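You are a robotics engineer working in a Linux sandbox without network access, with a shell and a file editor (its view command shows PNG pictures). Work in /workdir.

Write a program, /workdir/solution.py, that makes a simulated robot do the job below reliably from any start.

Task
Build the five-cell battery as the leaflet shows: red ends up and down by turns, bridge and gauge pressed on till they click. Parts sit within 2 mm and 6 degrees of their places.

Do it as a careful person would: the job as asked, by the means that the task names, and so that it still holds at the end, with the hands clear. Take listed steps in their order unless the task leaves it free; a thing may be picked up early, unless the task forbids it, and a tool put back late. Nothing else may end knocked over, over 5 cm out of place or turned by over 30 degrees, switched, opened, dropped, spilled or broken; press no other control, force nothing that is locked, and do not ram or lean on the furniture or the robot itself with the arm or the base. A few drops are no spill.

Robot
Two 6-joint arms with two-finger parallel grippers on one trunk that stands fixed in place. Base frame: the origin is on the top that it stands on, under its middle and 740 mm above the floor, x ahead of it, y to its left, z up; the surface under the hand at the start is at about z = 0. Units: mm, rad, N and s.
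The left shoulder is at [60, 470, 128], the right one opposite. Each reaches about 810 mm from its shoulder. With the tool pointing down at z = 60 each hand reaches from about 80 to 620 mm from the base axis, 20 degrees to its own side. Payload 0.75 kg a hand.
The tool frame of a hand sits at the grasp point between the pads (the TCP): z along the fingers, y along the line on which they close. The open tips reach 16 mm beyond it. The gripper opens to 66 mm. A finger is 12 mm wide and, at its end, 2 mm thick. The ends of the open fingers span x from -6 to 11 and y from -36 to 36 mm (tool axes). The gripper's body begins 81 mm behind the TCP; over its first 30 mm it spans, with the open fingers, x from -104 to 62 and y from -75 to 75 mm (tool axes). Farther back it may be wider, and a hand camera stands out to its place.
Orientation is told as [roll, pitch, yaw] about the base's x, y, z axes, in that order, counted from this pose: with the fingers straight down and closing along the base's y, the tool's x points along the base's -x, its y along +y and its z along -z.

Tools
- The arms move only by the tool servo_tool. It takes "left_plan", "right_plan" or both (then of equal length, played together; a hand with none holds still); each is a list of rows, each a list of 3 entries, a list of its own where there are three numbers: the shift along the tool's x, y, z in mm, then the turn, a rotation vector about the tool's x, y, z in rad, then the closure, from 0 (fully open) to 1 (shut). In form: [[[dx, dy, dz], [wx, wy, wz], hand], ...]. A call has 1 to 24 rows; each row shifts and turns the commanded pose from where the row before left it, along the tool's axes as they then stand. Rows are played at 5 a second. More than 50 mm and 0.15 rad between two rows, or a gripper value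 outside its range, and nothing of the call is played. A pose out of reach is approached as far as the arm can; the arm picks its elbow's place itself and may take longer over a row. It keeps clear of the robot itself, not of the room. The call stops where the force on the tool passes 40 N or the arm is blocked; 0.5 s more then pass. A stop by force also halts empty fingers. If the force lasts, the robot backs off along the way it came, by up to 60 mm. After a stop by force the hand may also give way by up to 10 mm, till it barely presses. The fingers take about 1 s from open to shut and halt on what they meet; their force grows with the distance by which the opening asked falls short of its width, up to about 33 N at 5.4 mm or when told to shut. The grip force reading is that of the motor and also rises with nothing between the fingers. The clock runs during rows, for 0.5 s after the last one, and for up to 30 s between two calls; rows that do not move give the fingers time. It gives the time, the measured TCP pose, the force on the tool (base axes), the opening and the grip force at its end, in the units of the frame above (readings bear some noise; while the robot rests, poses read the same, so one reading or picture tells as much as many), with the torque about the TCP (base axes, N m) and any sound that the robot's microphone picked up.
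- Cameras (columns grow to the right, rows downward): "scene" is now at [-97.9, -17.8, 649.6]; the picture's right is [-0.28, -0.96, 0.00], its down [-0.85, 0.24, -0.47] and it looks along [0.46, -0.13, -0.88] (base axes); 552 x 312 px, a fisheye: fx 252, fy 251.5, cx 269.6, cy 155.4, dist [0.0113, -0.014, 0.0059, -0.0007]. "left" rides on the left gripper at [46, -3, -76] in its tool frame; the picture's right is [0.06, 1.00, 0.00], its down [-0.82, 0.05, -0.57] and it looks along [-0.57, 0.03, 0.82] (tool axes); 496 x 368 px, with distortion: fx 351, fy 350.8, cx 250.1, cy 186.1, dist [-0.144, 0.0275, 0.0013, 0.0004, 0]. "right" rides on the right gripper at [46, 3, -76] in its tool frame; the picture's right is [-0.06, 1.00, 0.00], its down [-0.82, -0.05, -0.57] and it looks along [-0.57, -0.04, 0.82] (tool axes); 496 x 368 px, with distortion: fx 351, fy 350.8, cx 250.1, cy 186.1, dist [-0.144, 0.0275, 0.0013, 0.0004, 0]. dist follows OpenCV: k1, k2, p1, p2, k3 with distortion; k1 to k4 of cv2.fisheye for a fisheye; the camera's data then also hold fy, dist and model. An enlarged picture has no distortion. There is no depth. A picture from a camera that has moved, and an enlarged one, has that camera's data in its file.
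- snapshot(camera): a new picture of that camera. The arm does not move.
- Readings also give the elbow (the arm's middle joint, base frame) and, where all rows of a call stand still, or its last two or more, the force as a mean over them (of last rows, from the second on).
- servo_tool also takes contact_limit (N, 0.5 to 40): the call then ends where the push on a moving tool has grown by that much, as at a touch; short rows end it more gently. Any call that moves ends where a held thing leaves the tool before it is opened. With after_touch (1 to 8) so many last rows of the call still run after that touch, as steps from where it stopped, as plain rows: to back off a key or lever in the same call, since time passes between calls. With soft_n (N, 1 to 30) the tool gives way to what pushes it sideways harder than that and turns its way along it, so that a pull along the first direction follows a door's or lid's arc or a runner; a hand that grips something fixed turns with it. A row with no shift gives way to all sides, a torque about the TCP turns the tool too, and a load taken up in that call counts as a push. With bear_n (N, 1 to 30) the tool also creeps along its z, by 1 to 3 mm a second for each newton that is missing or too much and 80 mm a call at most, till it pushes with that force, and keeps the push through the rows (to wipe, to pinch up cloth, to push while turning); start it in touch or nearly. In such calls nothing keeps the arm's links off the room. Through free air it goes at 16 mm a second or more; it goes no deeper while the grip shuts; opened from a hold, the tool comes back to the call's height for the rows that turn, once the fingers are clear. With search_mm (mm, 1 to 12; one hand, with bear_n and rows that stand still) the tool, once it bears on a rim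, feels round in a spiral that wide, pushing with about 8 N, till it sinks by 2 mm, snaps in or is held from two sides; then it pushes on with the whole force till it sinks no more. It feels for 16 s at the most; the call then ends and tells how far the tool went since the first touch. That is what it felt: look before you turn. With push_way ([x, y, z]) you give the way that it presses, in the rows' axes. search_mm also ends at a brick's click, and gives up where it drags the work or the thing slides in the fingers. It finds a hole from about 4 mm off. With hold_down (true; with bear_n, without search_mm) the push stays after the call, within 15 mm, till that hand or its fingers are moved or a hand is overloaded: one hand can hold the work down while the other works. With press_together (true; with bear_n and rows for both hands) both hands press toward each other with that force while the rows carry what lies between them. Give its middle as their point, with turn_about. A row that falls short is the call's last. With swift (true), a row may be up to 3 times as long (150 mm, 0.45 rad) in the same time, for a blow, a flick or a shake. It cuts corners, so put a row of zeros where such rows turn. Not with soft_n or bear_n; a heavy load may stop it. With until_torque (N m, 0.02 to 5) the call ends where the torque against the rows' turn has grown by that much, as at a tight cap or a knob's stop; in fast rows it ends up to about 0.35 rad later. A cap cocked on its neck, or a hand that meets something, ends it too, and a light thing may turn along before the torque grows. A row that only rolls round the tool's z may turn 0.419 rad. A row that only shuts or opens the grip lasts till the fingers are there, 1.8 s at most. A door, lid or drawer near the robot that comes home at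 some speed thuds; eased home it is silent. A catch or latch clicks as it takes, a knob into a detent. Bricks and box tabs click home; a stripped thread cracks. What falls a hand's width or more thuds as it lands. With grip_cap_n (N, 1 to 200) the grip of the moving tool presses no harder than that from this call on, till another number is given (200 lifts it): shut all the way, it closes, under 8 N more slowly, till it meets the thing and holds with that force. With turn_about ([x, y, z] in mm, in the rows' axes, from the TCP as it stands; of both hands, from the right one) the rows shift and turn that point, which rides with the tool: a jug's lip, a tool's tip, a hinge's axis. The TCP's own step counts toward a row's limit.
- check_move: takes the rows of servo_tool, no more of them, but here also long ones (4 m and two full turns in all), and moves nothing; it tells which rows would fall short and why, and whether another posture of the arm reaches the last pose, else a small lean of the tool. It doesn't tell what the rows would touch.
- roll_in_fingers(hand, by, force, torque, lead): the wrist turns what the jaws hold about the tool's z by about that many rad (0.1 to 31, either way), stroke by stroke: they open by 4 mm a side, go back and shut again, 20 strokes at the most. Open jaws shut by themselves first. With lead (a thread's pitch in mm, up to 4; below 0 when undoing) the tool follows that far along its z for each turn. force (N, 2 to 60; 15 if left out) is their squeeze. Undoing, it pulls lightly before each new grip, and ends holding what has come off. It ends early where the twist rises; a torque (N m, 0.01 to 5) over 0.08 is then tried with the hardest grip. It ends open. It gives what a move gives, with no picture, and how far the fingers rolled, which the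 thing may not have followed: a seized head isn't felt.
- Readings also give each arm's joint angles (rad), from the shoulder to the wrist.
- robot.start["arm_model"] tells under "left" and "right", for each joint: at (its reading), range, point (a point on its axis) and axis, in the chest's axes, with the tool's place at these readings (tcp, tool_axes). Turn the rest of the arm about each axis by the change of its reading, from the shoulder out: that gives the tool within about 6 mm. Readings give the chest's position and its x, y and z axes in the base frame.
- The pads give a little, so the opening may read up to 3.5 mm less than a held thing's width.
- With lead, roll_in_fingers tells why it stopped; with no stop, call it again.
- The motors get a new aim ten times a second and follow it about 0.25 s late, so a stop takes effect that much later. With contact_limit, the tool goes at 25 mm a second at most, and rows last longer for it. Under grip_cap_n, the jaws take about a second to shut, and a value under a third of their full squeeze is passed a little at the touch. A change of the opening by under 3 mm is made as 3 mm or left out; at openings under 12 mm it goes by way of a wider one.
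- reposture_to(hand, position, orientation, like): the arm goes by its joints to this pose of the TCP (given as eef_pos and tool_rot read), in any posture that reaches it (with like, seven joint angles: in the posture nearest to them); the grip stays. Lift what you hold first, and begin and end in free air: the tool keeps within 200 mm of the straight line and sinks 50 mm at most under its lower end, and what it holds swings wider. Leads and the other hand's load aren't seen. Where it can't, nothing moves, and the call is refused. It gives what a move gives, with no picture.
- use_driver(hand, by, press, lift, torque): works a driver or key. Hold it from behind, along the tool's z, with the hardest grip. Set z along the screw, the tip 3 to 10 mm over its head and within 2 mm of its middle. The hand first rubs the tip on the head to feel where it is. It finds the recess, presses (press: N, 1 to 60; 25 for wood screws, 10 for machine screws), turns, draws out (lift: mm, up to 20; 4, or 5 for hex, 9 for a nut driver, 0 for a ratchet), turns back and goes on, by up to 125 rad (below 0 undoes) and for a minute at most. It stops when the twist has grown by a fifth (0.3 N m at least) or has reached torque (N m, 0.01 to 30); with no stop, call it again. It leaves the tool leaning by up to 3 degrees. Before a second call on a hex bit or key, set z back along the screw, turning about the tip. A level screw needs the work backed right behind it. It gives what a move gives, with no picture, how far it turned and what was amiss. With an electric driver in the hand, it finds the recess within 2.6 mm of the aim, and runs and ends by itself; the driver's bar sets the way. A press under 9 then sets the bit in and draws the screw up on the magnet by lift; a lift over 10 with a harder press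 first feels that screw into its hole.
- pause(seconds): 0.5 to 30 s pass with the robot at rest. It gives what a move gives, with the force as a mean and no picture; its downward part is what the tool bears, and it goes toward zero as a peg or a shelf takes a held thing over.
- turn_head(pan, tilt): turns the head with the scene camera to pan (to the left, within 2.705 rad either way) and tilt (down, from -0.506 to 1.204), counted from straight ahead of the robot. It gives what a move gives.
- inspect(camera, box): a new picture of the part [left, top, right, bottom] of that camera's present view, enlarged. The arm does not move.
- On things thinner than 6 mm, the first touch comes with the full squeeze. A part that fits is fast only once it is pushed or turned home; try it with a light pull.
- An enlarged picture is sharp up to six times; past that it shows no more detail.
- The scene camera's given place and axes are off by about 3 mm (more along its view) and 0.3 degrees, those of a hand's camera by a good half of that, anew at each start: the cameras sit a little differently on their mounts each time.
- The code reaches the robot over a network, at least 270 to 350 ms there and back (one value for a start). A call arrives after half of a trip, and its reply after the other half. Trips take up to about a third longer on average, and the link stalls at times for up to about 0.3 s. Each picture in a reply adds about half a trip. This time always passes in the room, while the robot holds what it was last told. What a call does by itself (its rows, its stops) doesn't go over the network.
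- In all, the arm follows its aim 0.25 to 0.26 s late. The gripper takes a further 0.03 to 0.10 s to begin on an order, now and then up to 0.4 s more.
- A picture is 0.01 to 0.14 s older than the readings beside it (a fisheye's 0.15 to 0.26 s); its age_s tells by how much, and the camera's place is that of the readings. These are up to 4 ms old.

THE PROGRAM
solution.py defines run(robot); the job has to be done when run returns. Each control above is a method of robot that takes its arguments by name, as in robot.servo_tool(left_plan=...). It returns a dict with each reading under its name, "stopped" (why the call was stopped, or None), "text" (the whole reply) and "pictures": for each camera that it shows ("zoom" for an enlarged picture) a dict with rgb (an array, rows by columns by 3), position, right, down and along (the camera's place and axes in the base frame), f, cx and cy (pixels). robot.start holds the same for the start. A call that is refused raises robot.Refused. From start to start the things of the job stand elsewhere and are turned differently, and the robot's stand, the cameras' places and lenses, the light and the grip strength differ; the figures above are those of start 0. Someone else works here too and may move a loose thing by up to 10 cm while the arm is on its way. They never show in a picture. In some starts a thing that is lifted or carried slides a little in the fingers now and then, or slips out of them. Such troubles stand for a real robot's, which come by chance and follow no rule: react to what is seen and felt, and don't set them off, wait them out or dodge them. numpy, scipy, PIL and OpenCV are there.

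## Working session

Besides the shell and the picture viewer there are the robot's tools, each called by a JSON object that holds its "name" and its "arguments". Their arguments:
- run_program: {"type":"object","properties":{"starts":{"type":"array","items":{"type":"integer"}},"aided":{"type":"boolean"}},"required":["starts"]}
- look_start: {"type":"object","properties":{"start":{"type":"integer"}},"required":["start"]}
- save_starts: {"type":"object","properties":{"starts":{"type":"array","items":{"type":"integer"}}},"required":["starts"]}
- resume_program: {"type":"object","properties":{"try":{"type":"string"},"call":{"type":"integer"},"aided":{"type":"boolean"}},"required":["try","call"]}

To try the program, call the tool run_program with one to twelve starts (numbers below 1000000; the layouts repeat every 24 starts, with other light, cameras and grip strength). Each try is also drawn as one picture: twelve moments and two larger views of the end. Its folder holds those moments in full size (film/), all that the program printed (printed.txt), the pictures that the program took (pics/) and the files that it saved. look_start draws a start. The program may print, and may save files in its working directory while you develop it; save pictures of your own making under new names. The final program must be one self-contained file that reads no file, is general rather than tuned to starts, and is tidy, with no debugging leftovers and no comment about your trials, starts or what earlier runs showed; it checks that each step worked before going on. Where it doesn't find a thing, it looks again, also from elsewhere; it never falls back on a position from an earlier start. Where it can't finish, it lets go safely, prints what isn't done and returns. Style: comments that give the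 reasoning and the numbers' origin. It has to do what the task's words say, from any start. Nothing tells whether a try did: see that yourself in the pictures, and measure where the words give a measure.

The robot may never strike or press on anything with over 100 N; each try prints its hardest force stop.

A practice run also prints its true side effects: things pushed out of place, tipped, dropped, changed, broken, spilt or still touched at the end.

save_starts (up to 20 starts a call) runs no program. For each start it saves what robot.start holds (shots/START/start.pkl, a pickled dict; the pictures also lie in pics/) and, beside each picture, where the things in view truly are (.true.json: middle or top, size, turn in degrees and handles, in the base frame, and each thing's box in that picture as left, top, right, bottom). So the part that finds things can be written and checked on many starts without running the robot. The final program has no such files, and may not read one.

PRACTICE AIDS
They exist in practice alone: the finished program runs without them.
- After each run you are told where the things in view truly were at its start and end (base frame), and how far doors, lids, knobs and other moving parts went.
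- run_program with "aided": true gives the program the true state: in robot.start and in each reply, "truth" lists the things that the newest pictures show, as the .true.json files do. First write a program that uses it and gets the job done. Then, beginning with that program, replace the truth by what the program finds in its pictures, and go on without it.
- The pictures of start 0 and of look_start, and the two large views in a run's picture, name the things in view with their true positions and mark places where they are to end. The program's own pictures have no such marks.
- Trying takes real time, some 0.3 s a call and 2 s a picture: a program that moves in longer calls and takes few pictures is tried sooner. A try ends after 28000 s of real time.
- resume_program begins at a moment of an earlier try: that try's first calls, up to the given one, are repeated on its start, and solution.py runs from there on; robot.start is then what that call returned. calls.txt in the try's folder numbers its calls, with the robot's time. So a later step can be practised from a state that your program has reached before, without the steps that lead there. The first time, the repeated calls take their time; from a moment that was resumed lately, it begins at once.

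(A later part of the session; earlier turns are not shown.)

```bash
cd /workdir; cat src/p8*.py; cat dev/layer.py
```

```text
# ---------------------------------------------------------------- planning

Grip = namedtuple("Grip", "pose width")         # the tool's pose in the part's frame, and the part's width there
PAD = 2.5, 16                       # x of the fingers' middle and z of their tips, in the tool's frame
SAFE = 25                           # the room that is kept on long moves
BACK_OFF = 45                       # from a grip to the pose from which it is looked at
STEEPEST = np.radians(57)           # a flatter tool has its camera on the table
REGRIP = 3                          # the cost of putting a part down on the way; a plain grip in the open costs 0.2


def grips(points, width, bite, angles, across=np.eye(4)):
    """Grips that close along the part's y (turned by `across`) at these points, with the tips `bite` beyond them.

    The angles, in degrees about the closing line, count from a hand that comes down the part's z.
    """
    return [Grip(shift(*point) @ across @ turn(y=np.radians(angle)) @ DOWN @ turn(z=half) @ shift(-PAD[0], 0, bite - PAD[1]), width)
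            for point, angle, half in product(points, angles, (0, np.pi))]


LENGTHWISE, EDGEWISE = turn(z=np.pi / 2), turn(x=np.pi / 2)
GRIPS = {
    # Only the top 6.5 mm of the card, its ends and a gap of 18 mm in its middle are free of chips.
    CARD: (grips([(0, 0, 14.5)], 1.6, 5, (0, 20, -20, 35, -35))
           + grips([(22, 0, 16.5)], 1.6, 3, (20,)) + grips([(-22, 0, 16.5)], 1.6, 3, (-20,))),
    # A tip that leans on a lying cell clears the table by 2 mm.
    CELL: (grips([(0, 0, 20)], 18, 4, (0, 15, 37, 45, 53, 90)) + grips([(0, 0, -20)], 18, 4, (180, 165, 143, 135, 127, 90))
           + grips([(0, 0, 0)], 18, 4, (90, 70, 110)) + grips([(0, 0, 27), (0, 0, -27)], 18, 4, (90,))),
    SPACER: grips([(x, 0, 0) for x in (0, -24, 24, -62, 62)], 28, 2.5, (0,)),
    BRIDGE: grips([(x, 0, 0) for x in (0, -24, 24, -66, 66)], 32, 4.5, (0,)),
    # The gauge's lowest 5.2 mm go into the socket.
    GAUGE: (grips([(0, 0, 3)], 17.8, 3.5, (0,)) + grips([(0, 0, 3)], 34, 3.5, (0,), LENGTHWISE)
            + grips([(0, 0, 3)], 17.8, 2, (20, 37)) + grips([(0, 0, 3)], 34, 2, (20, 37, 50), LENGTHWISE)
            + grips([(0, 0, 0)], 17.8, 2.5, (20, 45, 90, 135, 160, 180))
            + grips([(0, 0, 0)], 34, 2.5, (20, 45, 70, 90, 110, 135, 160, 180), LENGTHWISE)
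            + grips([(0, 0, 0)], 17.4, 2.5, (0, 25, -25, 45, -45), EDGEWISE))}
# A card that has fallen flat is taken by its large chip or, if it lies on its chips, by its ends.
FALLEN_CARD = (grips([(14.5, -4.2, 2)], 11, 0, (-37, -45, -53), LENGTHWISE) + grips([(14.5, -1, 6.5)], 11, 0, (-90,), LENGTHWISE)
               + grips([(0, 0, 9)], 56, 0, (37, 45, 53), LENGTHWISE) + grips([(0, -3, 0)], 56, 0, (90,), LENGTHWISE))
# The turns that leave a part as it was.
SYMMETRIES = {kind: np.array([turn(z=angle) for angle in circle(count)])
              for kind, count in ((CARD, 1), (CELL, 24), (SPACER, 2), (BRIDGE, 1), (GAUGE, 2))}
# The gauge is so small and light that the pads turn it square to them from this far off, in rad.
SKEWS = {GAUGE: (0, 0.2, -0.2, 0.4, -0.4)}


def hull_points():
    """Points on the hand, the side of the finger that each belongs to, and the radius that closes the gaps between them."""
    pieces = [(piece, side, 10 if k else 4) for side in (1, -1) for k, piece in enumerate(finger(side, 0))]
    pieces += [(piece, 0, 15) for piece in HAND]
    rows = np.array([(*point, side, (gap - 4) / 2) for piece, side, gap in pieces for point in studded(piece, gap)])
    return rows[:, :3], rows[:, 3:4] * (0, 0.5, 0), rows[:, 4]


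HULL, HULL_SIDES, HULL_RADII = hull_points()


def room(points, radii, obstacles, enough):
    """The least gap between these balls and the obstacles, which are (kind, pose)."""
    gap = enough
    for kind, pose in obstacles:
        own = (points - pose[:3, 3]) @ pose[:3, :3]
        near = (abs(own - kind.middle) - kind.half).max(1) - radii < gap
        if near.any():
            gap = min(gap, (kind.distance(own[near]) - radii[near]).min())
    return gap


def off_limits(tool, enough):
    """About how far the hand is from the zone round the arm's base which the robot keeps it out of, however shut it is."""
    return room(apply(tool, HULL + WIDE * HULL_SIDES), 0 * HULL_RADII, [(KEEP_OUT, np.eye(4))], enough)


def clearance(joints, opening, obstacles, enough, load=np.zeros((0, 3))):
    """The room round the elbow, the forearm, the hand and the points of its load.

    All is taken 2 mm higher than it is, since a fingertip that just clears a top is in no danger.
    """
    frames = links(joints)
    arm = [apply(frames[1], (0, 0, UPPER_ARM[2])), *np.linspace(frames[2][:3, 3], frames[4][:3, 3], 8)]
    points = np.vstack([arm, apply(frames[5], np.vstack([HULL + opening * HULL_SIDES, load]))])
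    points[:, 2] += 2
    radii = np.r_[[48] * len(arm), HULL_RADII, np.zeros(len(load))]
    # The zone round the base is known to about 10 mm; within that, the robot itself is asked.
    return min(room(points, radii, obstacles, enough), (points[:, 2] - radii).min(), off_limits(frames[5], enough) + 12)


# Swerves for a long move: the shoulder lifts the hand and the elbow draws it in or out; failing these, all joints help.
BULGES = [*[(0, -up - inward, inward, 0, 0, 0) for up in (0, 0.1, 0.2, 0.35, 0.5) for inward in (0, -0.2, 0.3)],
          *np.random.default_rng(0).normal((0, -0.2, 0, 0, 0, 0), 0.25, (60, 6))]


def free_way(start, goal, opening, obstacles, load):
    """The first arch that has the safe room, or else the one that lacks the least share of it.

    Toward the ends, where things are near anyway, the room may narrow by 1 mm for every 6 mm of the way.
    """
    best = np.inf, None
    for bulge in BULGES:
        way = arch(start, goal, bulge, 12 + int(3 * stride(start, goal) + 20 * np.linalg.norm(bulge)))
        gaps = np.array([clearance(joints, opening, obstacles, SAFE, load) for joints in way])
        gone = np.cumsum([0] + [48 * stride(a, b) for a, b in zip(way, way[1:])])
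        wanted = np.minimum(SAFE, np.minimum(gaps[0] + gone / 6, gaps[-1] + (gone[-1] - gone) / 6))
        best = min(best, (((wanted - gaps - 2) / np.maximum(wanted, 3)).max(), way), key=first)
        if best[0] < 0.1:
            break
    if best[0] > 0.85:
        raise Trouble("there is no free way for the hand")
    return best[1]


def strain(tools):
    """What poses of the tool cost by themselves: by their lean, and by joints near their ends."""
    lean, slant = np.arccos(np.clip(-tools[..., 2, 2], -1, 1)), tools[..., 2, 1]
    joints = joints_for(np.array([tools, tools @ shift(z=-BACK_OFF), lifted(tools, 35)]))
    spare = spare_turn(joints)
    cost = 2 * lean ** 2 + 8 * slant ** 2 + np.exp(-abs(spare[0]) / 0.12).sum(-1) + 0.03 * joints[0, ..., 5] ** 2
    # The fingers have to close about level.
    return np.where((lean < STEEPEST) & (abs(slant) < 0.45) & (spare.min((0, -1)) > 0), cost, np.inf)


def tightness(tool, width, obstacles, squeeze):
    """What it costs that the open hand comes near other things, at a grip and on its way there.

    It may lack so much room as `squeeze` says: the fingers are wedges, and push a loose thing aside.
    """
    gap = min(clearance(joints_for(tool @ shift(z=-back)), width + 5, obstacles, 10) + back / 12
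              for back in (0, 12, 28, BACK_OFF))
    return np.inf if gap < -squeeze else 6 * (np.exp(-gap / 2.5) - np.exp(-4))


def free_spots(obstacles):
    """The x and y of the two freest spots in front of the robot."""
    spots = grid((140, 320), (-330, 0), 20, 9)
    merit = np.array([room(spot[None], np.zeros(1), obstacles, 90) for spot in spots])
    merit -= 0.05 * np.linalg.norm(spots - (200, -200, 9), axis=1)
    best = spots[merit.argmax()]
    return best[:2], spots[np.argmax(merit - 1e3 * (np.linalg.norm(spots - best, axis=1) < 70)), :2]


def stopovers(kind, obstacles):
    """The poses in which a part can be put down there. The card stands only in a slot."""
    rests = ON_ITS_SIDE if kind is CARD else [rest for rest, odds in kind.rests if odds == 1]
    return [resting(kind, rest, x, y, yaw, 0) for x, y in free_spots(obstacles) for rest in rests
            for yaw in circle(1 if kind is CELL and abs(rest[2, 2]) > 0.5 else 12)]


def skewed(pose, angle):
    """The pose of a thing after it has turned on the spot."""
    return frame(turn(z=angle)[:3, :3] @ pose[:3, :3], pose[:3, 3])


Move = namedtuple("Move", "cost skew grip target final")


def best_move(kind, pose, goal, obstacles, squeeze, reluctance, held=None):
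    """The first move of the cheapest way for a part to its goal, maybe by stopovers, where it is gripped anew.

    `held` is the grip that the part is in already. With no goal, any stopover will do. The dear checks, of
    tightness and of the caller's `reluctance` to have the tool at a pose, are made only on ways that look best.
    """
    known = FALLEN_CARD if kind is CARD and pose[2, 2] < 0.5 else GRIPS[kind]
    options, symmetries = known + [held] * bool(held), SYMMETRIES[kind]
    skews = (0,) if held else SKEWS.get(kind, (0,))
    places = [skewed(pose, skew) for skew in skews] + stopovers(kind, obstacles) + [goal] * (goal is not None)
    places = np.array(places)[:, None] @ symmetries
    tools = places[:, None] @ np.array([grip.pose for grip in options])[:, None]
    cost = strain(tools) + 0.1                          # by place, grip and symmetry
    unchecked, sources = np.ones(cost.shape, bool), len(skews)
    ends = np.arange(sources, len(places)) if goal is None else np.array([len(places) - 1])
    weight = np.where(np.isin(np.arange(len(places)), ends), 2, 1)       # the last placing has to be the surest
    cost *= weight[:, None, None]
    # A grip far from the middle lets a part swing, which tells most where it has to go in.
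    swing = np.array([0.03 * np.linalg.norm(apply(grip.pose, (PAD[0], 0, 12))[:2]) for grip in options])
    cost[:sources] += 8 * np.abs(skews)[:, None, None] + swing[:, None]
    cost[ends] += 3 * swing[:, None]
    if held:
        cost[0], cost[0, -1], unchecked[0] = np.inf, 0, False
    while True:
        least = cost.min(2)
        takes = least + np.where(np.arange(len(options)) < len(known), 0, np.inf)
        takes[0] = least[0]
        carries = takes[:, None] + least[None] + REGRIP     # from, to, grip
        carries[:, :sources] = np.inf
        totals, before, _ = dijkstra(carries.min(2), indices=range(sources), return_predecessors=True, min_only=True)
        way = [ends[totals[ends].argmin()]]
        if np.isinf(totals[way[0]]):
            return Move(np.inf, 0, None, None, False)
        while way[0] >= sources:
            way.insert(0, before[way[0]])
        stances = [(place, grip, cost[place, grip].argmin())
                   for leg in zip(way, way[1:]) for grip in [carries[leg].argmin()] for place in leg]
        doubtful = [stance for stance in stances if unchecked[stance]]
        if not doubtful:
            (source, grip, symmetry), (place, _, turned) = stances[:2]
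            grip = Grip(symmetries[symmetry] @ options[grip].pose, options[grip].width)
            return Move(totals[way[-1]], skews[source], grip, places[place, turned], len(way) == 2 and goal is not None)
        for stance in doubtful:
            extra = tightness(tools[stance], options[stance[1]].width, obstacles, squeeze)
            cost[stance] += weight[stance[0]] * (extra + reluctance(tools[stance]) if np.isfinite(extra) else extra)
            unchecked[stance] = False




# ================= development layer =================
import pickle, time, traceback, os, builtins
np.set_printoptions(precision=2, suppress=True, linewidth=200)
LOG = open("log.txt", "w"); SHOTS = []; T0 = time.time(); NOW = [0., 0, ""]
def log(*a):
    builtins.print(f"{NOW[0]:.0f}s c{NOW[1]}", *[f"{x:.2f}" if isinstance(x, float) else x for x in a], file=LOG, flush=True)
def print(*a):
    log("TROUBLE", *a); builtins.print(f"{NOW[0]:.0f}s", *a)
class Proxy:
    def __init__(s, robot): s.r = robot; s.start = robot.start; s.Refused = robot.Refused
    def __getattr__(s, name):
        def call(**k):
            r = getattr(s.r, name)(**k); NOW[1] += 1; NOW[0] = r.get("time") or NOW[0]
            extra = [l for l in r["text"].split("\n") if not l.startswith(("time", "left_", "right_", "chest", "head", "right joints", "taken", "left joints", "stops so far")) and "of its own" not in l]
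            if extra and name != "check_move": log("TEXT", name, extra)
            return r
        return call
_rated = rated_fit; LAST = []
def rated_fit(picture, bodies, start, doubt, widest):
    m, fit = _rated(picture, bodies, start, doubt, widest); LAST.append((m, fit)); return m, fit
_measure = Sight.measure; PNG = {}
def measure(self, picture, camera, thing, *a, **k):
    del LAST[:]
    bodies = self.bodies(camera, [thing] + self.known(thing)); prior, J = self.between(camera, thing); S = J @ self.doubt @ J.T
    v = _measure(self, picture, camera, thing, *a, **k)
    m, fit = max(LAST, key=first) if LAST else (0, None)
    cam = "hand" if camera is self.hand else "head"
    d = twist(inv(prior) @ fit.pose) if fit else np.zeros(6)
    log(f"  #{len(SHOTS)} {cam} {thing.kind.name} {v} m{m:.2f} q{fit.quality if fit else 0:.2f} n{len(LAST)} moved", d[:3].round(1), np.degrees(d[3:]).round(1), "sig", np.sqrt(np.diag(S))[:3].round(1))
    if PNG.get("of") is not picture: PNG.update(of=picture, png=cv2.imencode(".jpg", picture.rgb, [cv2.IMWRITE_JPEG_QUALITY, 97, cv2.IMWRITE_JPEG_SAMPLING_FACTOR, cv2.IMWRITE_JPEG_SAMPLING_FACTOR_444])[1])
    SHOTS.append(dict(call=NOW[1], cam=cam, bodies=[(k.name, p) for k, p in bodies], fit=fit.pose if fit else None, S=S, v=v, m=m,
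                      png=PNG["png"], f=picture.f, centre=picture.centre, hidden=picture.hidden, pitch=picture.pitch, white=self.white[camera], phase=NOW[2], pose=camera.pose, tool=self.tool.pose, opening=self.arm.opening))
    return v
Sight.measure = measure
def describe(x):
    if isinstance(x, Node): return x.kind.name + (f"@{x.pose[:3, 3].round()} up{x.pose[:3, 2].round(2)}" if x.found else "")
    if isinstance(x, Step): return x.name
    if isinstance(x, Move): return f"cost {x.cost:.1f} skew {x.skew} w{x.grip.width} at {apply(x.grip.pose, (2.5, 0, 16)).round()} dir {x.grip.pose[:3, 2].round(2)}"
    if isinstance(x, Kind): return x.name
    if isinstance(x, np.ndarray) and x.shape == (4, 4): return f"@{x[:3, 3].round()} up{x[:3, 2].round(2)}"
    return ""
def traced(cls, name, show=None):
    f = getattr(cls, name)
    def g(self, *a, **k):
        NOW[2] = name
        log("DO", name, *map(describe, a))
        return f(self, *a, **k)
    setattr(cls, name, g)
for name in TRACED: traced(Job, name)
_follow = Arm.follow
def follow(self, rows, *a, **k):
    try: _follow(self, rows, *a, **k)
    finally:
        e = tool_pose(self.joints)[:3, 3] - tool_pose(rows[-1])[:3, 3]
        log(f"    follow n{len(rows)} at", tool_pose(self.joints)[:3, 3].round(), "err", e.round(1), "dq", ((self.joints - rows[-1]) * 1e3).round().astype(int), "F", self.force, "w", self.opening)
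Arm.follow = follow
_way = free_way; _arch = arch; TRIED = [0]
def arch(*a): TRIED[0] += 1; return _arch(*a)
def free_way(start, goal, opening, obstacles, load):
    TRIED[0] = 0; way = _way(start, goal, opening, obstacles, load)
    gaps = np.array([clearance(q, opening, obstacles, SAFE, load) for q in way])
    if TRIED[0] > 15: log("WAY tried", TRIED[0], "gaps", gaps.round().astype(int)[::max(1, len(gaps) // 14)])
    return way
_take = Arm.take
def take(self, reply): _take(self, reply); self.force = reply["right_wrist_force"]
Arm.take = take
Job.note = lambda self, *a: log("NOTE", *a)
class Saver(pickle.Pickler):
    def persistent_id(s, o):
        if isinstance(o, Proxy): return "robot"
        if isinstance(o, Kind): return ("kind", KINDS.index(o))
        if isinstance(o, type) and o.__name__ in ("Job", "Arm", "Sight", "Node", "Tool"): return ("class", o.__name__)
class Loader(pickle.Unpickler):
    def persistent_load(s, p): return s.robot if p == "robot" else KINDS[p[1]] if p[0] == "kind" else globals()[p[1]]
def save_state(job, tag):
    Saver(open(f"state_{tag}.pkl", "wb")).dump((NOW[1], job)); log("STATE", tag, "after call", NOW[1])
def load_state(robot, path):
    l = Loader(open(path, "rb")); l.robot = robot; NOW[1], job = l.load(); return job
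_carry = Job.carry_out
def carry_out(self, stage):
    k = ([i for i, s in enumerate(STEPS) if s is stage] + [-1])[0]
    save_state(self, f"c{NOW[1]}")
    if k == STOP_AT: raise SystemExit
    log("offsets deg", np.degrees(self.tool.offsets), "mount", twist(inv(self.sight.mount) @ self.sight.hand.local)[:3])
    return _carry(self, stage)
Job.carry_out = carry_out
_withdraw = Job.withdraw
def withdraw(self): save_state(self, f"c{NOW[1]}"); return _withdraw(self)
Job.withdraw = withdraw
PATIENCE = min(PATIENCE, DEV_PATIENCE)
_run = run
def run(robot):
    robot = Proxy(robot)
    try:
        if RESUME: EXPERIMENT(load_state(robot, RESUME))
        else: _run(robot)
    except SystemExit: pass
    except Exception: log(traceback.format_exc()); builtins.print(traceback.format_exc()[-300:])
    log("END real", time.time() - T0, "cpu", time.process_time())
    pickle.dump(SHOTS, open("shots.pkl", "wb"))
```

```bash
cd /workdir; head -260 src/p9*.py
```

```text
# ---------------------------------------------------------------- the job

# The leaflet's steps: each part's pose in the holder (the gauge's in the bridge), how deep it goes in,
# and how well it has to be aimed: to about a third of what the chamfers catch.
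Step = namedtuple("Step", "name kind seat depth aim clicks", defaults=[False])
STEPS = [Step("the card", CARD, shift(0, -28, 25), 18.6, 0.5),
         *[Step(f"a cell, red end up, in socket {k + 1}", CELL, shift(*SOCKETS[k], 38.6), 19.7, 0.7) for k in (0, 2, 4)],
         *[Step(f"a cell, red end down, in socket {k + 1}", CELL, shift(*SOCKETS[k], 38.6) @ OVERTURNED, 19.7, 0.7) for k in (1, 3)],
         Step("the spacer", SPACER, shift(z=52.3), 28.7, 0.7),
         Step("the bridge", BRIDGE, shift(z=78.6), 6, 0.6, clicks=True),
         Step("the gauge", GAUGE, shift(z=15.7), 5.2, 0.45, clicks=True)]
# A fallen card is held at a slant. If its slot cannot be reached so, it is first stood there the other way round.
CARD_REVERSED = STEPS[0]._replace(name="the reversed card", seat=STEPS[0].seat @ turn(z=np.pi))
ABOVE_ALL = 140                     # a height of the TCP at which the fingers clear the finished battery
PARK = shift(300, -480, 260) @ DOWN                 # from here the arm hides nothing from the head's camera
TOUCH, PRESS = 6, 31                # N: just over the joints' friction, and the most that a push fit takes
SPRING = 3                          # N/mm: how the arm gives way
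WIGGLES = 1.5, 2, 2.5               # radii of the circles that free a part from a rim, about a chamfer's width
PATIENCE = 30                       # setbacks in all


class Job:
    def __init__(self, robot):
        self.arm = Arm(robot)
        if robot.start["left_eef_pos"][1] < 300:        # the left hand would be in the way, and in the view
            robot.reposture_to(hand="left", position=[330, 430, 260], orientation=[0, 0, 0], like=[0, 0, 0, 1.6, 0, 1.6, 0])
        self.sight = Sight(robot, self.arm)
        self.tool, self.holder = self.sight.tool, self.sight.holder
        self.held, self.calibrated = None, False
        self.fast = {}              # by step: the parts that have clicked home, and those locked in under them
        self.setbacks = 0           # since the last step that was finished
        self.dice = np.random.default_rng(0)

    # ------------------------------------------------------------ moving

    def obstacles(self, *left_out):
        return ([(thing.kind, thing.pose) for thing in self.sight.known(self.held, *left_out)]
                + [(kind, np.eye(4)) for kind in FIXTURES])

    def straight(self, tool, pace=0.2, **options):
        """Move the true tool along a line to this pose."""
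        start = self.tool.pose
        move = twist(inv(start) @ tool)
        way = joints_for(np.array([start @ step(share * move) for share in np.linspace(0, 1, 8)]))
        self.arm.follow(paced(way - self.tool.offsets, pace), **options)

    def load(self):
        return apply(self.held.local, self.held.kind.skin) if self.held else np.zeros((0, 3))

    def travel(self, tool, opening=None):
        """Swing over to this pose by the joints, in an arch as low as the things in between allow."""
        way = free_way(self.tool.joints, joints_for(tool), max(self.arm.opening, opening or 0), self.obstacles(), self.load())
        self.arm.follow(paced(way - self.tool.offsets, 0.75), opening)
        if self.arm.push > 10 and self.tool.pose[2, 3] > tool[2, 3] + 5:
            raise Halted("the hand has come down on something")

    def with_headroom(self, tool):
        """The lowest pose over this one that has room for the 15 mm by which a swing may miss its end."""
        poses, obstacles = [lifted(tool, height) for height in range(0, 61, 10)], self.obstacles()
        poses = poses[:1] + [pose for pose in poses[1:] if spare_turn(joints_for(pose)).min() > 0]
        return max(poses, key=lambda pose: clearance(joints_for(pose), self.arm.opening, obstacles, 15, self.load()) // 3)

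    def home_in(self, tool, within, tries, point=(0, 0, 0)):
        """Correct the tool till this point of it is where it should be, sideways above all. The joints stick, so that takes some tries."""
        for _ in range(tries):
            if np.linalg.norm((apply(self.tool.pose, point) - apply(tool, point)) * (1, 1, 0.3)) < within:
                break
            self.straight(tool)

    def lower(self, tool, height, force, rim=None):
        """Go down toward a pose, from this height over it and past it, till the tool pushes with this force or a catch clicks.

        The force reading bears the joints' friction, so it is averaged with what the arm tells as a spring.
        Parts stick on chamfers: one that is stopped early, at the height `rim` or under it, is wiggled so that it slides on.
        """
        clicks, wiggles, aim, push = self.arm.clicks, list(WIGGLES), height, 0
        while aim > -force / SPRING - 6 and self.arm.push < PRESS and self.arm.clicks == clicks:
            if push < force:
                aim -= np.clip((force - push) / SPRING, 1.2, 2.5)
                self.straight(lifted(tool, aim), 0.1, free=False)
            elif rim and wiggles and 4 < height < rim + 4.5:
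                radius = wiggles.pop(0)
                self.note("wiggle", height)
                way = [shift(radius * np.cos(angle), radius * np.sin(angle), aim) @ tool for angle in circle(16)]
                self.arm.follow(list(joints_for(np.array(way + [lifted(tool, aim)] * 2)) - self.tool.offsets), free=False)
            else:
                break
            height = self.tool.pose[2, 3] - tool[2, 3]
            push = (self.arm.push + SPRING * (height - aim)) / 2

    def ease(self):
        """Take the push off the tool, so that it does not jump when the fingers open."""
        self.straight(self.tool.pose, free=False)

    def withdraw(self):
        """Get out from between the things, and out of the head camera's view."""
        if not self.held and self.arm.closure == 1:
            self.arm.grip(min(WIDE, self.arm.opening + 7))
        if self.tool.pose[2, 3] < ABOVE_ALL:
            self.straight(lifted(self.tool.pose, 35) if self.held else self.tool.pose @ shift(z=-30), 0.3, free=False)
            self.straight(lifted(self.tool.pose, max(0, ABOVE_ALL - self.tool.pose[2, 3])), 0.5)
        self.travel(PARK)

    # ------------------------------------------------------------ looking

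    def look(self, *things, head=True):
        """Measure things with the hand's camera and the head's: True for those in place, False if gone, else None."""
        verdicts = dict.fromkeys(things)
        for camera in [self.sight.head] * head + [self.sight.hand]:
            picture = self.sight.photograph(camera, np.vstack([thing.skin for thing in things]))
            for thing in verdicts if picture else ():
                verdict = self.sight.measure(picture, camera, thing)
                if verdict or verdicts[thing] is None:
                    verdicts[thing] = verdict
        return verdicts

    def confirm(self, part):
        """Measure a loose part from close by. If it is not there as it was, it may at least still be in view."""
        if not self.look(part, head=False)[part]:
            part.local = None
            self.sight.survey(self.sight.hand)
            raise Trouble(f"the {part.kind.name} is not where it was")

    def viewpoint(self, point, distance, roll):
        """A pose that has the hand's camera looking at a point, with plenty of room and the wrist rolled about so."""
        obstacles, poses = self.obstacles(), []
        for yaw, pitch in product(circle(16), (0, 0.3)):
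            # The camera is 46 mm beside the TCP and 76 mm behind it; at a slant of 1 in 2 it sees past the fingers.
            pose = shift(*point) @ turn(z=yaw) @ turn(y=pitch) @ DOWN @ shift(distance / 2 - 46, 0, 76 - distance)
            joints = joints_for(pose)
            if spare_turn(joints).min() > 0:
                poses.append((abs(joints[5] - roll) - clearance(joints, WIDE, obstacles, 45) / 10, pose))
        return min(poses, key=first, default=(0, PARK))[1]

    def calibrate(self):
        """Look at the holder from three sides, which shows the errors of the joints and of the cameras."""
        self.calibrated = False
        self.sight.doubt_joints()
        for roll in (0, -1.3, 1.3):
            self.travel(self.viewpoint(apply(self.holder.pose, (0, 0, 20)), 215, roll))
            if self.sight.check(self.holder) is False or not self.look(self.holder, *self.built(), head=False)[self.holder]:
                raise Trouble("the holder is not where it was")
        self.calibrated = True

    def seek(self, kind):
        """The things of this kind that are not built in yet; if none is known, the bench is searched from all sides."""
        def spare():
            return [thing for thing in self.sight.known(*self.built()) if thing.kind is kind]

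        for spot in grid((170, 370), (-520, 80), 200):
            if spare():
                break
            self.travel(self.viewpoint(spot, 300, 0), None if self.held else WIDE)
            self.sight.survey(self.sight.head)
            self.sight.survey(self.sight.hand)
        if not spare():
            raise Trouble(f"the {kind.name} cannot be found")
        return spare()

    def take_stock(self):
        """Look the whole bench over: check what is known, and search for what is missing, first in its own place."""
        sight = self.sight
        for thing in sight.things:
            if thing.found and thing is not self.held and thing not in self.fast.values():
                sight.nudged(thing, 0.5 if thing.parent else 3)
                sight.check(thing, GOOD if thing.kind in REPEATING else FAIR)
        if self.calibrated:
            sight.survey(sight.head, HOLDER)
        for stage in STEPS if self.calibrated and self.holder.found else ():
            lost = [thing for thing in sight.things if thing.kind is stage.kind and thing.local is None]
            if lost and not self.seated(stage):
                self.presume(lost[0], stage, 1)
                if not (sight.check(lost[0]) and self.seated(stage)):
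                    lost[0].local = None
            if not self.done(stage):
                break
        sight.survey(sight.head)
        self.seek(HOLDER)

    # ------------------------------------------------------------ what is done

    def base(self, stage):
        return self.sight.bridge if stage.kind is GAUGE else self.holder

    def presume(self, part, stage, within):
        """Take a part to be in this step's place, within so many mm."""
        self.sight.put(part, self.base(stage), stage.seat, spread(within * np.array([1, 1, 1, 0.03, 0.03, 0.03])))

    def seated(self, stage):
        """The part that is in this step's place, if any. One that has missed it is off by more than is allowed here."""
        if stage.name in self.fast:
            return self.fast[stage.name]
        for part in self.sight.known(self.held) if self.base(stage).found else ():
            for turned in SYMMETRIES[part.kind] if part.kind is stage.kind else ():
                error = twist(inv(self.base(stage).pose @ stage.seat @ turned) @ part.pose)
                if np.hypot(*error[:2]) < 3.5 and abs(error[2]) < 2.5 + stage.depth / 6 and np.linalg.norm(error[3:]) < 0.22:
                    return part
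        return None

    def done(self, stage):
        return stage.name in self.fast or (not stage.clicks and self.seated(stage) is not None)

    def built(self):
        return [self.seated(stage) for stage in STEPS if self.done(stage)]

    def clicked(self, stage, part):
        self.fast.update({step.name: self.seated(step) for step in STEPS if self.done(step)}, **{stage.name: part})

    # ------------------------------------------------------------ handling

    @property
    def squeeze(self):
        """The room that a grip may lack: at first only the models' error, and more with each setback."""
        return min(max(1.5, self.setbacks), 6)

    def reluctance(self, tool):
        """A pose near the base has to be allowed, if possible with 6 mm to spare. After setbacks, other grips get their turn."""
        cost = self.dice.uniform(0, max(0, self.setbacks - 1))
        if off_limits(tool, 20) == 20:
            return cost
        inward = SHOULDER[:2] - tool[:2, 3]
        for margin, more in ((6, 0), (1, 4)):
            joints = joints_for(shift(*inward * margin / np.hypot(*inward)) @ tool)
            if self.arm.reaches(tool_pose(joints - self.tool.offsets)):
                return cost + more
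        return np.inf

    def plan(self, part, stage):
        """The next move for a part toward this step's place; with no step, toward any free spot."""
        goal = stage and self.base(stage).pose @ stage.seat
        held = Grip(inv(part.local), self.arm.load) if part is self.held else None
        return best_move(part.kind, part.pose, goal, self.obstacles(part), self.squeeze, self.reluctance, held)

    def choose(self, stage):
        """The part for this step, and its first move. One that has fallen onto the holder goes first."""
        def rank(part):
            return HOLDER.distance(apply(inv(self.holder.pose), part.skin)).min() > 8, round(-part.pose[2, 2] * stage.seat[2, 2])

        for _, parts in groupby(sorted(self.seek(stage.kind), key=rank), rank):
            part, move = min(((part, self.plan(part, stage)) for part in parts), key=lambda choice: choice[1].cost)
            if move.grip:
                return part, move
        if stage is not STEPS[0] or self.seated(CARD_REVERSED):
            raise Trouble(f"no grip reaches the {stage.kind.name}")
        self.carry_out(CARD_REVERSED)
        return self.choose(stage)

    def pick(self, part, move):
        sight, grip = self.sight, move.grip
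        width = grip.width + 18 * abs(move.skew)

        def tool_at(back):
            return skewed(part.pose, move.skew) @ grip.pose @ shift(z=-back)

        def opening():
            """As much room between the fingers and the part as they have on their far sides."""
            joints, obstacles = joints_for(tool_at(0)), self.obstacles(part)
            gap = max((8, 6, 4, 2.5), key=lambda gap: min(gap, clearance(joints, width + 2 * gap, obstacles, 10)))
            return min(width + 2 * gap, WIDE)
```

```bash
cd /workdir; tail -n +261 src/p9*.py; cat tmp/inject.py
```

```text
        self.travel(tool_at(BACK_OFF), max(opening(), 14))
        sight.nudged(part, 2.5)
        self.confirm(part)
        if np.isinf(tightness(tool_at(0), grip.width, self.obstacles(part), self.squeeze)):
            raise Trouble(f"the {part.kind.name} has to be gripped in another way")
        self.straight(tool_at(18), opening=opening())
        self.confirm(part)
        self.home_in(tool_at(18), 1, 3)
        try:
            self.straight(tool_at(0), 0.1, contact_limit=12)
            self.home_in(tool_at(0), 1.3, 1)
        except Halted:      # the tips may have touched the top that the part lies on
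            if np.linalg.norm(self.tool.pose[:3, 3] - tool_at(0)[:3, 3]) > 3.5:
                raise
        self.arm.grip(0)
        if not grip.width - 4 < self.arm.opening < width + 2:
            raise Trouble(f"the fingers missed the {part.kind.name}")
        self.held, self.arm.load = part, grip.width
        part.local = part.local @ inv(part.pose) @ skewed(part.pose, move.skew)
        sight.hand_over(part, self.tool)
        # The pads centre the part and turn it square to them. Then they give by 1 mm; less means that it is wedged askew.
        askew = max(0, self.arm.opening + 0.7 - grip.width) / 8
        sight.loosen(part, spread([1, 3, 1, 0.06 + askew, 0.03 + askew, 0.1 + askew], grip.pose @ shift(z=12)))
        local, jacobian = sight.between(self.tool, part)
        square = [1, 3, 5]
        sight.observe((adjoint(inv(grip.pose)) @ jacobian)[square], -twist(local @ grip.pose)[square],
                      np.diag([0.5, 0.02 + askew, 0.02 + askew + abs(move.skew) / 3]) ** 2)
        self.straight(self.with_headroom(lifted(self.tool.pose, 35)), 0.3, free=False)

    def look_at_load(self, slide, *others):
        """Measure the held part, which may have slid between the pads by about so many mm, and what it is to go on."""
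        self.sight.nudged(self.held, slide)
        seen = self.look(*others, self.held)
        if others and seen[others[-1]] is False:
            raise Trouble(f"the {others[-1].kind.name} is not where it was")
        return seen[self.held]

    def disown(self):
        """From now on the held part no longer moves with the tool."""
        part, self.held, self.arm.load = self.held, None, None
        self.sight.hand_over(part, None)
        part.heading = part.pose[:3, 0]
        return part

    def release(self):
        self.ease()
        opening = max(self.arm.load + 7, 13)
        self.disown()
        self.arm.grip(opening)
        self.straight(self.tool.pose @ shift(z=-BACK_OFF), 0.3, free=False)

    def put_down(self, target):
        part = self.held
        self.travel(lifted(target, 35) @ inv(part.local))
        height = 6 if self.look_at_load(2) else 35
        self.straight(lifted(target, height) @ inv(part.local))
        self.lower(target @ inv(part.local), height, TOUCH - 1)
        self.release()
        self.sight.nudged(part, 3)
        self.sight.settle(part)
        self.confirm(part)

    def set_aside(self):
        """Put the held part on a free spot. If it cannot rest there as it is held, it is let go as it touches the table."""
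        part = self.held
        target = self.plan(part, None).target
        if target is None:
            target = resting(part.kind, DOWN @ part.local, *free_spots(self.obstacles())[0], 0, 0)
        self.put_down(target)

    def insert(self, stage, target):
        """Aim the held part from just over its place and feel it in; where it stands on the rim, look again and aim anew."""
        part, base = self.held, self.base(stage)
        seat, clicks = inv(base.pose) @ target, self.arm.clicks
        nose = apply(inv(seat), (*seat[:2, 3], apply(seat, part.kind.corners)[:, 2].min()))

        def tool_at(height):
            return lifted(base.pose @ seat, height) @ inv(part.local)

        def height():
            return part.pose[2, 3] - (base.pose @ seat)[2, 3]

        def level():
            return np.linalg.norm(twist(inv(base.pose @ seat) @ part.pose)[3:]) < 0.1

        def look(slide):
            if not self.look_at_load(slide, self.holder, base):
                if slide > 1:       # even with room all round
                    self.set_aside()
                raise Trouble(f"the {part.kind.name} did not show in the fingers")
            if np.isinf(strain(tool_at(0)) + tightness(tool_at(0), self.arm.load, self.obstacles(), self.squeeze)):
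                raise Trouble(f"the {part.kind.name} has shifted too far in the fingers")

        self.travel(self.with_headroom(tool_at(stage.depth + 28)))
        look(2)
        self.home_in(tool_at(height()), 2.5, 2, apply(part.local, nose))        # so as to pass between its neighbours
        for _ in range(4):
            self.straight(tool_at(stage.depth + 7), free=False)
            self.sight.nudged(self.holder, 0.5)
            look(0.5)
            self.home_in(tool_at(stage.depth + 2.5), stage.aim, 8, apply(part.local, nose))
            self.note("aim", apply(inv(base.pose @ seat) @ part.pose, nose) - nose)
            self.lower(tool_at(0), stage.depth + 2.5, TOUCH, rim=stage.depth)
            self.note("height", height(), apply(inv(base.pose @ seat) @ part.pose, nose) - nose)
            if stage.clicks and self.arm.clicks == clicks and height() < 0.75 * stage.depth:
                self.lower(tool_at(0), height(), PRESS)
            if self.arm.clicks > clicks or (not stage.clicks and height() < stage.depth / 2):
                break
            self.sight.nudged(self.holder, 1)
            look(1)
            self.note("height after look", height(), apply(inv(base.pose @ seat) @ part.pose, nose) - nose)
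            if level() and height() < stage.depth / 2:
                break
            if level() and -min(4.5, stage.depth / 4) < height() - stage.depth < 4.5:
                self.sight.touches(part, height() - stage.depth + 0.4)      # on the rim, or a little down its chamfer
                self.note("on the rim", apply(inv(base.pose @ seat) @ part.pose, nose) - nose)
        else:
            raise Trouble(f"{stage.name} does not go in")
        if stage.clicks and self.arm.clicks > clicks:
            self.clicked(stage, part)
        self.release()
        self.verify(stage, part)

    def press(self, stage):
        """Press a part that lies in its place home, with the tips of the shut fingers."""
        part, clicks = self.seated(stage), self.arm.clicks
        top = part.kind.prisms[0].z[1]
        tips = np.array([shift(z=top) @ turn(z=yaw) @ DOWN @ shift(-PAD[0], 0, -PAD[1]) for yaw in (0, np.pi)])
        tip = tips[strain(part.pose @ tips).argmin()]
        self.travel(lifted(part.pose @ tip, 25), 0)
        if not self.look(self.holder, part)[part]:
            raise Trouble(f"{stage.name} is not where it was")
        self.home_in(lifted(part.pose @ tip, 8), 1, 4)
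        self.lower(part.pose @ tip, 8, PRESS)
        if self.arm.clicks > clicks:
            self.clicked(stage, part)
        self.straight(lifted(self.tool.pose, BACK_OFF), 0.3, free=False)
        self.arm.grip(30)
        if not self.done(stage):
            raise Trouble(f"{stage.name} did not click")
        self.verify(stage, part)

    def verify(self, stage, part):
        """See that the part is in its place, and that those before it still are."""
        self.presume(part, stage, 1.5)
        self.sight.nudged(self.holder, 1)
        loose = [thing for thing in self.built() if thing not in self.fast.values()]
        seen = self.look(self.holder, self.base(stage), *loose, part)
        self.note("seat error", twist(inv(self.base(stage).pose @ stage.seat) @ part.pose))
        if not seen[part] or self.seated(stage) is not part or False in map(seen.get, loose):
            raise Trouble(f"not all is in its place after {stage.name}")
        self.presume(part, stage, 0.3)

    def note(self, *what):
        pass

    def carry_out(self, stage):
        if self.held and self.held.kind is not stage.kind:
            self.set_aside()
        for _ in range(5):          # the longest way has three stopovers and a press
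            if self.seated(stage) and self.setbacks % 3 < 2:      # what does not click is taken out now and then
                self.press(stage)
            else:
                if not self.held:
                    self.pick(*self.choose(stage))
                move = self.plan(self.held, stage)
                if move.final:
                    self.insert(stage, move.target)
                elif move.grip:
                    self.put_down(move.target)
                else:
                    self.set_aside()
            if self.done(stage):
                self.setbacks = 0
                return
        raise Trouble(f"{stage.name} does not get to its place")

    def build(self):
        """Work through the steps. After any trouble, stand back, take stock and go on from what is really there."""
        for attempt in range(PATIENCE):
            with self.troubles_noted():
                if attempt:
                    self.withdraw()
                self.take_stock()
                # What keeps failing is begun afresh, with empty fingers and a new measure of the arm's errors.
                if not self.calibrated or self.setbacks % 4 == 3:
                    if self.held:
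                        self.set_aside()
                    self.calibrate()
                for stage in STEPS:
                    if not self.done(stage):
                        self.carry_out(stage)
                    if stage.kind is CARD:      # in the shadow of the cells it cannot be told from the black holder
                        self.fast[stage.name] = self.seated(stage)
                break

    def finish(self):
        """Put down what is still held, take the hand away, and tell how far the job got."""
        for _ in range(3):
            with self.troubles_noted():
                if self.held:
                    self.withdraw()
                    self.set_aside()
                self.withdraw()
                break
        missing = [stage.name for stage in STEPS if not self.done(stage)]
        print(f"Not in place: {'; '.join(missing)}." if missing else "The battery is built; bridge and gauge have clicked.")

    @contextmanager
    def troubles_noted(self):
        try:
            yield
        except (Trouble, self.arm.robot.Refused, np.linalg.LinAlgError) as trouble:
            print(f"A setback: {trouble}.")
            self.setbacks += 1
            if isinstance(trouble, Dropped):
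                self.disown().local = None


def run(robot):
    job = Job(robot)
    job.build()
    job.finish()
# development only: inject drops and a wrong belief of the holder's place
FAULTS = {}
_init = Job.__init__
def init(self, robot):
    _init(self, robot)
    rng = np.random.default_rng(int(abs(robot.start["right_eef_pos"][0] * 1000 + robot.start["right_eef_pos"][1] * 10)) + SEED)
    FAULTS["rng"] = rng
    picks = rng.choice(len(MENU), COUNT, replace=False)
    FAULTS["todo"] = dict(MENU[k] for k in picks)
    log("TROUBLE Not a trouble, faults:", FAULTS["todo"])
Job.__init__ = init
_travel = Job.travel
def travel(self, tool, opening=None):
    stage = next((k for k, s in enumerate(STEPS) if not self.done(s)), None)
    if self.held and self.calibrated and stage in FAULTS["todo"] and NOW[2] in ("insert", "put_down"):
        rng, what = FAULTS["rng"], FAULTS["todo"].pop(stage)
        if what == "drop":
            load = apply(self.held.local, self.held.kind.skin)
            way = free_way(self.tool.joints, joints_for(tool), self.arm.opening, self.obstacles(), load)
            rows = paced(way - self.tool.offsets, 0.75)
            n = int(rng.uniform(0.1, 0.95) * len(rows)); rows = rows[:n + 3]
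            aims = [self.arm.aim]
            for r in rows: aims.extend(np.linspace(aims[-1], r - self.arm.sag, int(1.03 * stride(aims[-1], r - self.arm.sag)) + 2)[1:])
            plan = [self.arm.row(a, b) for a, b in zip(aims, aims[1:])][:24]
            for row in plan[max(0, len(plan) - 3):]: row[2] = max(0, 1 - (self.arm.load + 14) / WIDE)
            self.arm.take(self.arm.robot.servo_tool(right_plan=plan)); self.arm.aim = aims[len(plan)]
            log("TROUBLE A drop injected", self.held.kind.name, self.held.pose[:3, 3].round())
            load, self.arm.load = self.arm.load, None
            self.arm.grip(load + 20); self.arm.grip(0)
            raise Dropped("the part has left the fingers")
        else:
            a = rng.uniform(0, 6.28); d = rng.uniform(20, 90)
            ghost = shift(d * np.cos(a), d * np.sin(a)) @ skewed(self.holder.local, rng.uniform(-0.3, 0.3))
            log("TROUBLE A belief shift injected", (ghost[:2, 3] - self.holder.local[:2, 3]).round())
            self.holder.local = ghost
            raise Trouble("the holder is not where it was")
    return _travel(self, tool, opening)
Job.travel = travel
SEED, COUNT = 1, 3
MENU = [(1, "shift"), (2, "drop"), (3, "shift"), (4, "drop"), (5, "shift"), (6, "shift"), (6, "drop"), (7, "drop"), (8, "drop"), (8, "shift"), (7, "shift")]
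def EXPERIMENT(job):
    job.build(); job.finish()
```

```bash
cd /workdir; mkdir -p bak/src_g && cp src/*.py bak/src_g/; awk 'length > 120 {print FILENAME":"FNR": "length": "$0}' src/p*.py; grep -n "note" src/p*.py; cat dev/ed.py; ls shots | head -40; ls pics | head -20
```

```text
src/p3_models.py:69: 132: ARM_BASE = [Kind("arm's base", [], [disc(BLACK, (60, -470), radius, (0, top))]) for radius, top in ((110, 18), (74, 80), (52, 150))]
src/p4_vision.py:123: 123:     """The share of agreement at this pose. Each colour counts by the root of its area, so that a small one has its say."""
src/p4_vision.py:141: 123:     layers += [(paint == colour, np.where(picture.paints == colour, 1, -misses(picture, kind))) for colour in kind.colours]
src/p4_vision.py:260: 127:     From afar they are off by more. The distance is told by the size alone, so it is the worse the smaller the part that shows.
src/p5_arm.py:33: 121:     """The elbow-up joint angles for a pose of the tool, or for many; beyond its reach the arm is stretched toward it."""
src/p5_arm.py:122: 124:         return "fall short" not in self.robot.check_move(right_plan=[self.row(*pair) for pair in zip(way, way[1:])])["text"]
src/p7_sight.py:54: 142:             return spread(by * np.array([1, 0.2, 1, 0.5 / thing.kind.radius, 0.045, 0.5 / thing.kind.radius]), inv(thing.local) @ shift(z=12))
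src/p7_sight.py:82: 135:         data = self.robot.inspect(camera="scene" if camera is self.head else "right", box=box.astype(int).tolist())["pictures"]["zoom"]
src/p7_sight.py:145: 123:         parts = [(self.whole(part), part.local) for part in self.things if part.parent is thing and part.local is not None]
src/p7_sight.py:156: 122:         count, _, stats, middles = cv2.connectedComponentsWithStats(np.uint8(free & (overview.paints == kind.colours[0])))
src/p7_sight.py:206: 122:             peaks = [this for k, this in enumerate(tries) if this[0] >= max(tries[k - 1][0], tries[k + 1 - len(yaws)][0])]
src/p7_sight.py:227: 123:         """Take in that a thing touches what it seemed to be so far above. That tells its distance better than its size."""
src/p7_sight.py:229: 128:         self.observe(np.r_[up, np.cross(thing.kind.middle, up)][None] @ thing.jacobian(self.size), [-gap], np.eye(1) * 0.6 ** 2)
src/p8_plan.py:16: 132:     return [Grip(shift(*point) @ across @ turn(y=np.radians(angle)) @ DOWN @ turn(z=half) @ shift(-PAD[0], 0, bite - PAD[1]), width)
src/p8_plan.py:26: 123:     CELL: (grips([(0, 0, 20)], 18, 4, (0, 15, 37, 45, 53, 90)) + grips([(0, 0, -20)], 18, 4, (180, 165, 143, 135, 127, 90))
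src/p8_plan.py:37: 129: FALLEN_CARD = (grips([(14.5, -4.2, 2)], 11, 0, (-37, -45, -53), LENGTHWISE) + grips([(14.5, -1, 6.5)], 11, 0, (-90,), LENGTHWISE)
src/p8_plan.py:47: 124:     """Points on the hand, the side of the finger that each belongs to, and the radius that closes the gaps between them."""
src/p8_plan.py:69: 123:     """About how far the hand is from the zone round the arm's base which the robot keeps it out of, however shut it is."""
src/p9_job.py:7: 121:          *[Step(f"a cell, red end up, in socket {k + 1}", CELL, shift(*SOCKETS[k], 38.6), 19.7, 0.7) for k in (0, 2, 4)],
src/p9_job.py:8: 133:          *[Step(f"a cell, red end down, in socket {k + 1}", CELL, shift(*SOCKETS[k], 38.6) @ OVERTURNED, 19.7, 0.7) for k in (1, 3)],
src/p9_job.py:26: 124:             robot.reposture_to(hand="left", position=[330, 430, 260], orientation=[0, 0, 0], like=[0, 0, 0, 1.6, 0, 1.6, 0])
src/p9_job.py:52: 126:         way = free_way(self.tool.joints, joints_for(tool), max(self.arm.opening, opening or 0), self.obstacles(), self.load())
src/p9_job.py:61: 122:         return max(poses, key=lambda pose: clearance(joints_for(pose), self.arm.opening, obstacles, 15, self.load()) // 3)
src/p9_job.py:64: 139:         """Correct the tool till this point of it is where it should be, sideways above all. The joints stick, so that takes some tries."""
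src/p9_job.py:71: 127:         """Go down toward a pose, from this height over it and past it, till the tool pushes with this force or a catch clicks.
src/p9_job.py:74: 125:         Parts stick on chamfers: one that is stopped early, at the height `rim` or under it, is wiggled so that it slides on.
src/p9_job.py:85: 122:                 self.arm.follow(list(joints_for(np.array(way + [lifted(tool, aim)] * 2)) - self.tool.offsets), free=False)
src/p9_job.py:141: 124:             if self.sight.check(self.holder) is False or not self.look(self.holder, *self.built(), head=False)[self.holder]:
src/p9_job.py:196: 125:                 if np.hypot(*error[:2]) < 3.5 and abs(error[2]) < 2.5 + stage.depth / 6 and np.linalg.norm(error[3:]) < 0.22:
src/p9_job.py:217: 129:         """A pose near the base has to be allowed, if possible with 6 mm to spare. After setbacks, other grips get their turn."""
src/p9_job.py:237: 129:             return HOLDER.distance(apply(inv(self.holder.pose), part.skin)).min() > 8, round(-part.pose[2, 2] * stage.seat[2, 2])
src/p9_job.py:281: 122:         # The pads centre the part and turn it square to them. Then they give by 1 mm; less means that it is wedged askew.
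src/p9_job.py:324: 124:         """Put the held part on a free spot. If it cannot rest there as it is held, it is let go as it touches the table."""
src/p9_job.py:332: 125:         """Aim the held part from just over its place and feel it in; where it stands on the rim, look again and aim anew."""
src/p9_job.py:467: 124:         print(f"Not in place: {'; '.join(missing)}." if missing else "The battery is built; bridge and gauge have clicked.")
src/p9_job.py:83:                self.note("wiggle", height)
src/p9_job.py:362:            self.note("aim", apply(inv(base.pose @ seat) @ part.pose, nose) - nose)
src/p9_job.py:364:            self.note("height", height(), apply(inv(base.pose @ seat) @ part.pose, nose) - nose)
src/p9_job.py:371:            self.note("height after look", height(), apply(inv(base.pose @ seat) @ part.pose, nose) - nose)
src/p9_job.py:376:                self.note("on the rim", apply(inv(base.pose @ seat) @ part.pose, nose) - nose)
src/p9_job.py:409:        self.note("seat error", twist(inv(self.base(stage).pose @ stage.seat) @ part.pose))
src/p9_job.py:414:    def note(self, *what):
src/p9_job.py:441:            with self.troubles_noted():
src/p9_job.py:460:            with self.troubles_noted():
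src/p9_job.py:470:    def troubles_noted(self):
def sub(f,a,b,n=1):
    f=[x for x in __import__('glob').glob(f'/workdir/src/p{f}_*.py')][0] if isinstance(f,int) else f
    s=open(f).read(); assert s.count(a)>=1,(f,a); assert n==0 or s.count(a)==n,(f,a,s.count(a)); open(f,'w').write(s.replace(a,b))
def between(f,a,b,new):
    f=[x for x in __import__('glob').glob(f'/workdir/src/p{f}_*.py')][0] if isinstance(f,int) else f
    s=open(f).read(); i=s.index(a); j=s.index(b,i) if b else len(s); open(f,'w').write(s[:i]+new+s[j:])
0
1
10
11
12
13
14
15
16
17
18
19
2
20
21
22
23
3
4
5
6
7
8
9
```

```bash
cd /workdir; ls shots/0 shots/0/pics; cat shots/5/pics/000_scene.true.json | head -c 3500; echo; ls runs/036_start55; ls runs/036_start55/pics | head -8; cat runs/036_start55/printed.txt; ls survey | head
```

```text
shots/0:
pics
start.pkl

shots/0/pics:
000_left.json
000_left.png
000_left.true.json
000_right.json
000_right.png
000_right.true.json
000_scene.json
000_scene.png
000_scene.true.json
{"time_s": 0.0, "things": [{"name": "cell holder", "centre": [335.0, -146.0, 39.0], "size": [164.0, 60.0, 78.0], "yaw": -8.0, "tilt": 0, "foot_top_z": [0.0, 78.0], "box": [284, 170, 307, 226]}, {"name": "green protection card", "centre": [233.0, -365.0, 25.0], "size": [56.0, 6.0, 38.0], "yaw": -90.0, "tilt": 2, "foot_top_z": [6.0, 44.0], "box": [362, 210, 381, 220]}, {"name": "purple lithium cell", "centre": [231.0, 6.0, 15.0], "size": [18.0, 18.0, 65.0], "yaw": 170.0, "tilt": 90, "foot_top_z": [4.0, 26.0], "box": [236, 234, 260, 241]}, {"name": "purple lithium cell", "centre": [262.0, 60.0, 39.0], "size": [18.0, 18.0, 65.0], "yaw": -90.0, "tilt": 180, "foot_top_z": [6.0, 71.0], "box": [222, 218, 231, 232]}, {"name": "purple lithium cell", "centre": [336.0, -55.0, 15.0], "size": [18.0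, 18.0, 65.0], "yaw": 163.0, "tilt": 90, "foot_top_z": [4.0, 26.0], "box": [254, 200, 276, 208]}, {"name": "purple lithium cell", "centre": [318.0, 35.0, 39.0], "size": [18.0, 18.0, 65.0], "yaw": -90.0, "tilt": 180, "foot_top_z": [6.0, 71.0], "box": [230, 200, 239, 214]}, {"name": "purple lithium cell", "centre": [262.0, -40.0, 39.0], "size": [18.0, 18.0, 65.0], "yaw": -90.0, "tilt": 0, "foot_top_z": [6.0, 71.0], "box": [259, 214, 266, 229]}, {"name": "orange cell spacer", "centre": [295.0, -405.0, 11.0], "size": [160.0, 28.0, 9.0], "yaw": -90.0, "tilt": 0, "foot_top_z": [6.0, 15.0], "box": [350, 192, 395, 208]}, {"name": "orange contact bridge", "centre": [358.0, -405.0, 18.0], "size": [164.0, 32.0, 23.0], "yaw": -90.0, "tilt": 0, "foot_top_z": [6.0, 29.0], "box": [344, 176, 390, 193]}, {"name": "charge gauge module", "centre": [195.0, -458.0, 9.0], "size": [34.0, 18.0, 18.0], "yaw": -97.0, "tilt": 90, "foot_top_z": [0.0, 18.0], "box": [392, 218, 405, 227]}, {"name": "cell rack board", "centre": [290.0, 10.0, 11.0], "size": [160.0, 130.0, 22.0], "yaw": -90.0, "tilt": 0, "foot_top_z": [0.0, 22.0], "box": [218, 200, 275, 245]}, {"name": "battery leaflet", "centre": [546.0, -289.0, 133.0], "size": [420.0, 193.0, 265.0], "yaw": -91.0, "tilt": 0, "foot_top_z": [0.0, 265.0], "box": [261, 78, 384, 176]}, {"name": "pack parts board", "centre": [300.0, -405.0, 10.0], "size": [190.0, 170.0, 20.0], "yaw": -90.0, "tilt": 0, "foot_top_z": [0.0, 20.0], "box": [336, 175, 408, 229]}, {"name": "blue workshop t-shirt", "centre": [328.0, 308.0, 44.0], "corners": [[243.0, 409.0, 2.0], [265.0, 232.0, 61.0], [418.0, 236.0, 3.0], [392.0, 455.0, 7.0]], "top_z": 144.0, "own_corners": [[422.0, 316.0, 4.0], [318.0, 288.0, 2.0], [408.0, 436.0, 12.0], [397.0, 248.0, 1.0]], "lies_open": 0.12, "neck":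 [217.0, 340.0, 4.0], "box": [116, 179, 184, 257]}]}
calls.txt
film
film.png
log.txt
pics
printed.txt
shots.pkl
solution.py
state_c101.pkl
state_c145.pkl
state_c179.pkl
state_c218.pkl
state_c254.pkl
state_c29.pkl
state_c291.pkl
state_c322.pkl
state_c386.pkl
state_c392.pkl
state_c406.pkl
state_c412.pkl
state_c487.pkl
state_c66.pkl
000_left.json
000_left.png
000_right.json
000_right.png
000_scene.json
000_scene.png
002_scene.json
002_scene.png
600s A setback: the gauge did not click.
633s A setback: the gauge did not click.
773s The battery is built; bridge and gauge have clicked.
0.pkl
1.pkl
10.pkl
11.pkl
12.pkl
13.pkl
14.pkl
15.pkl
16.pkl
17.pkl
```

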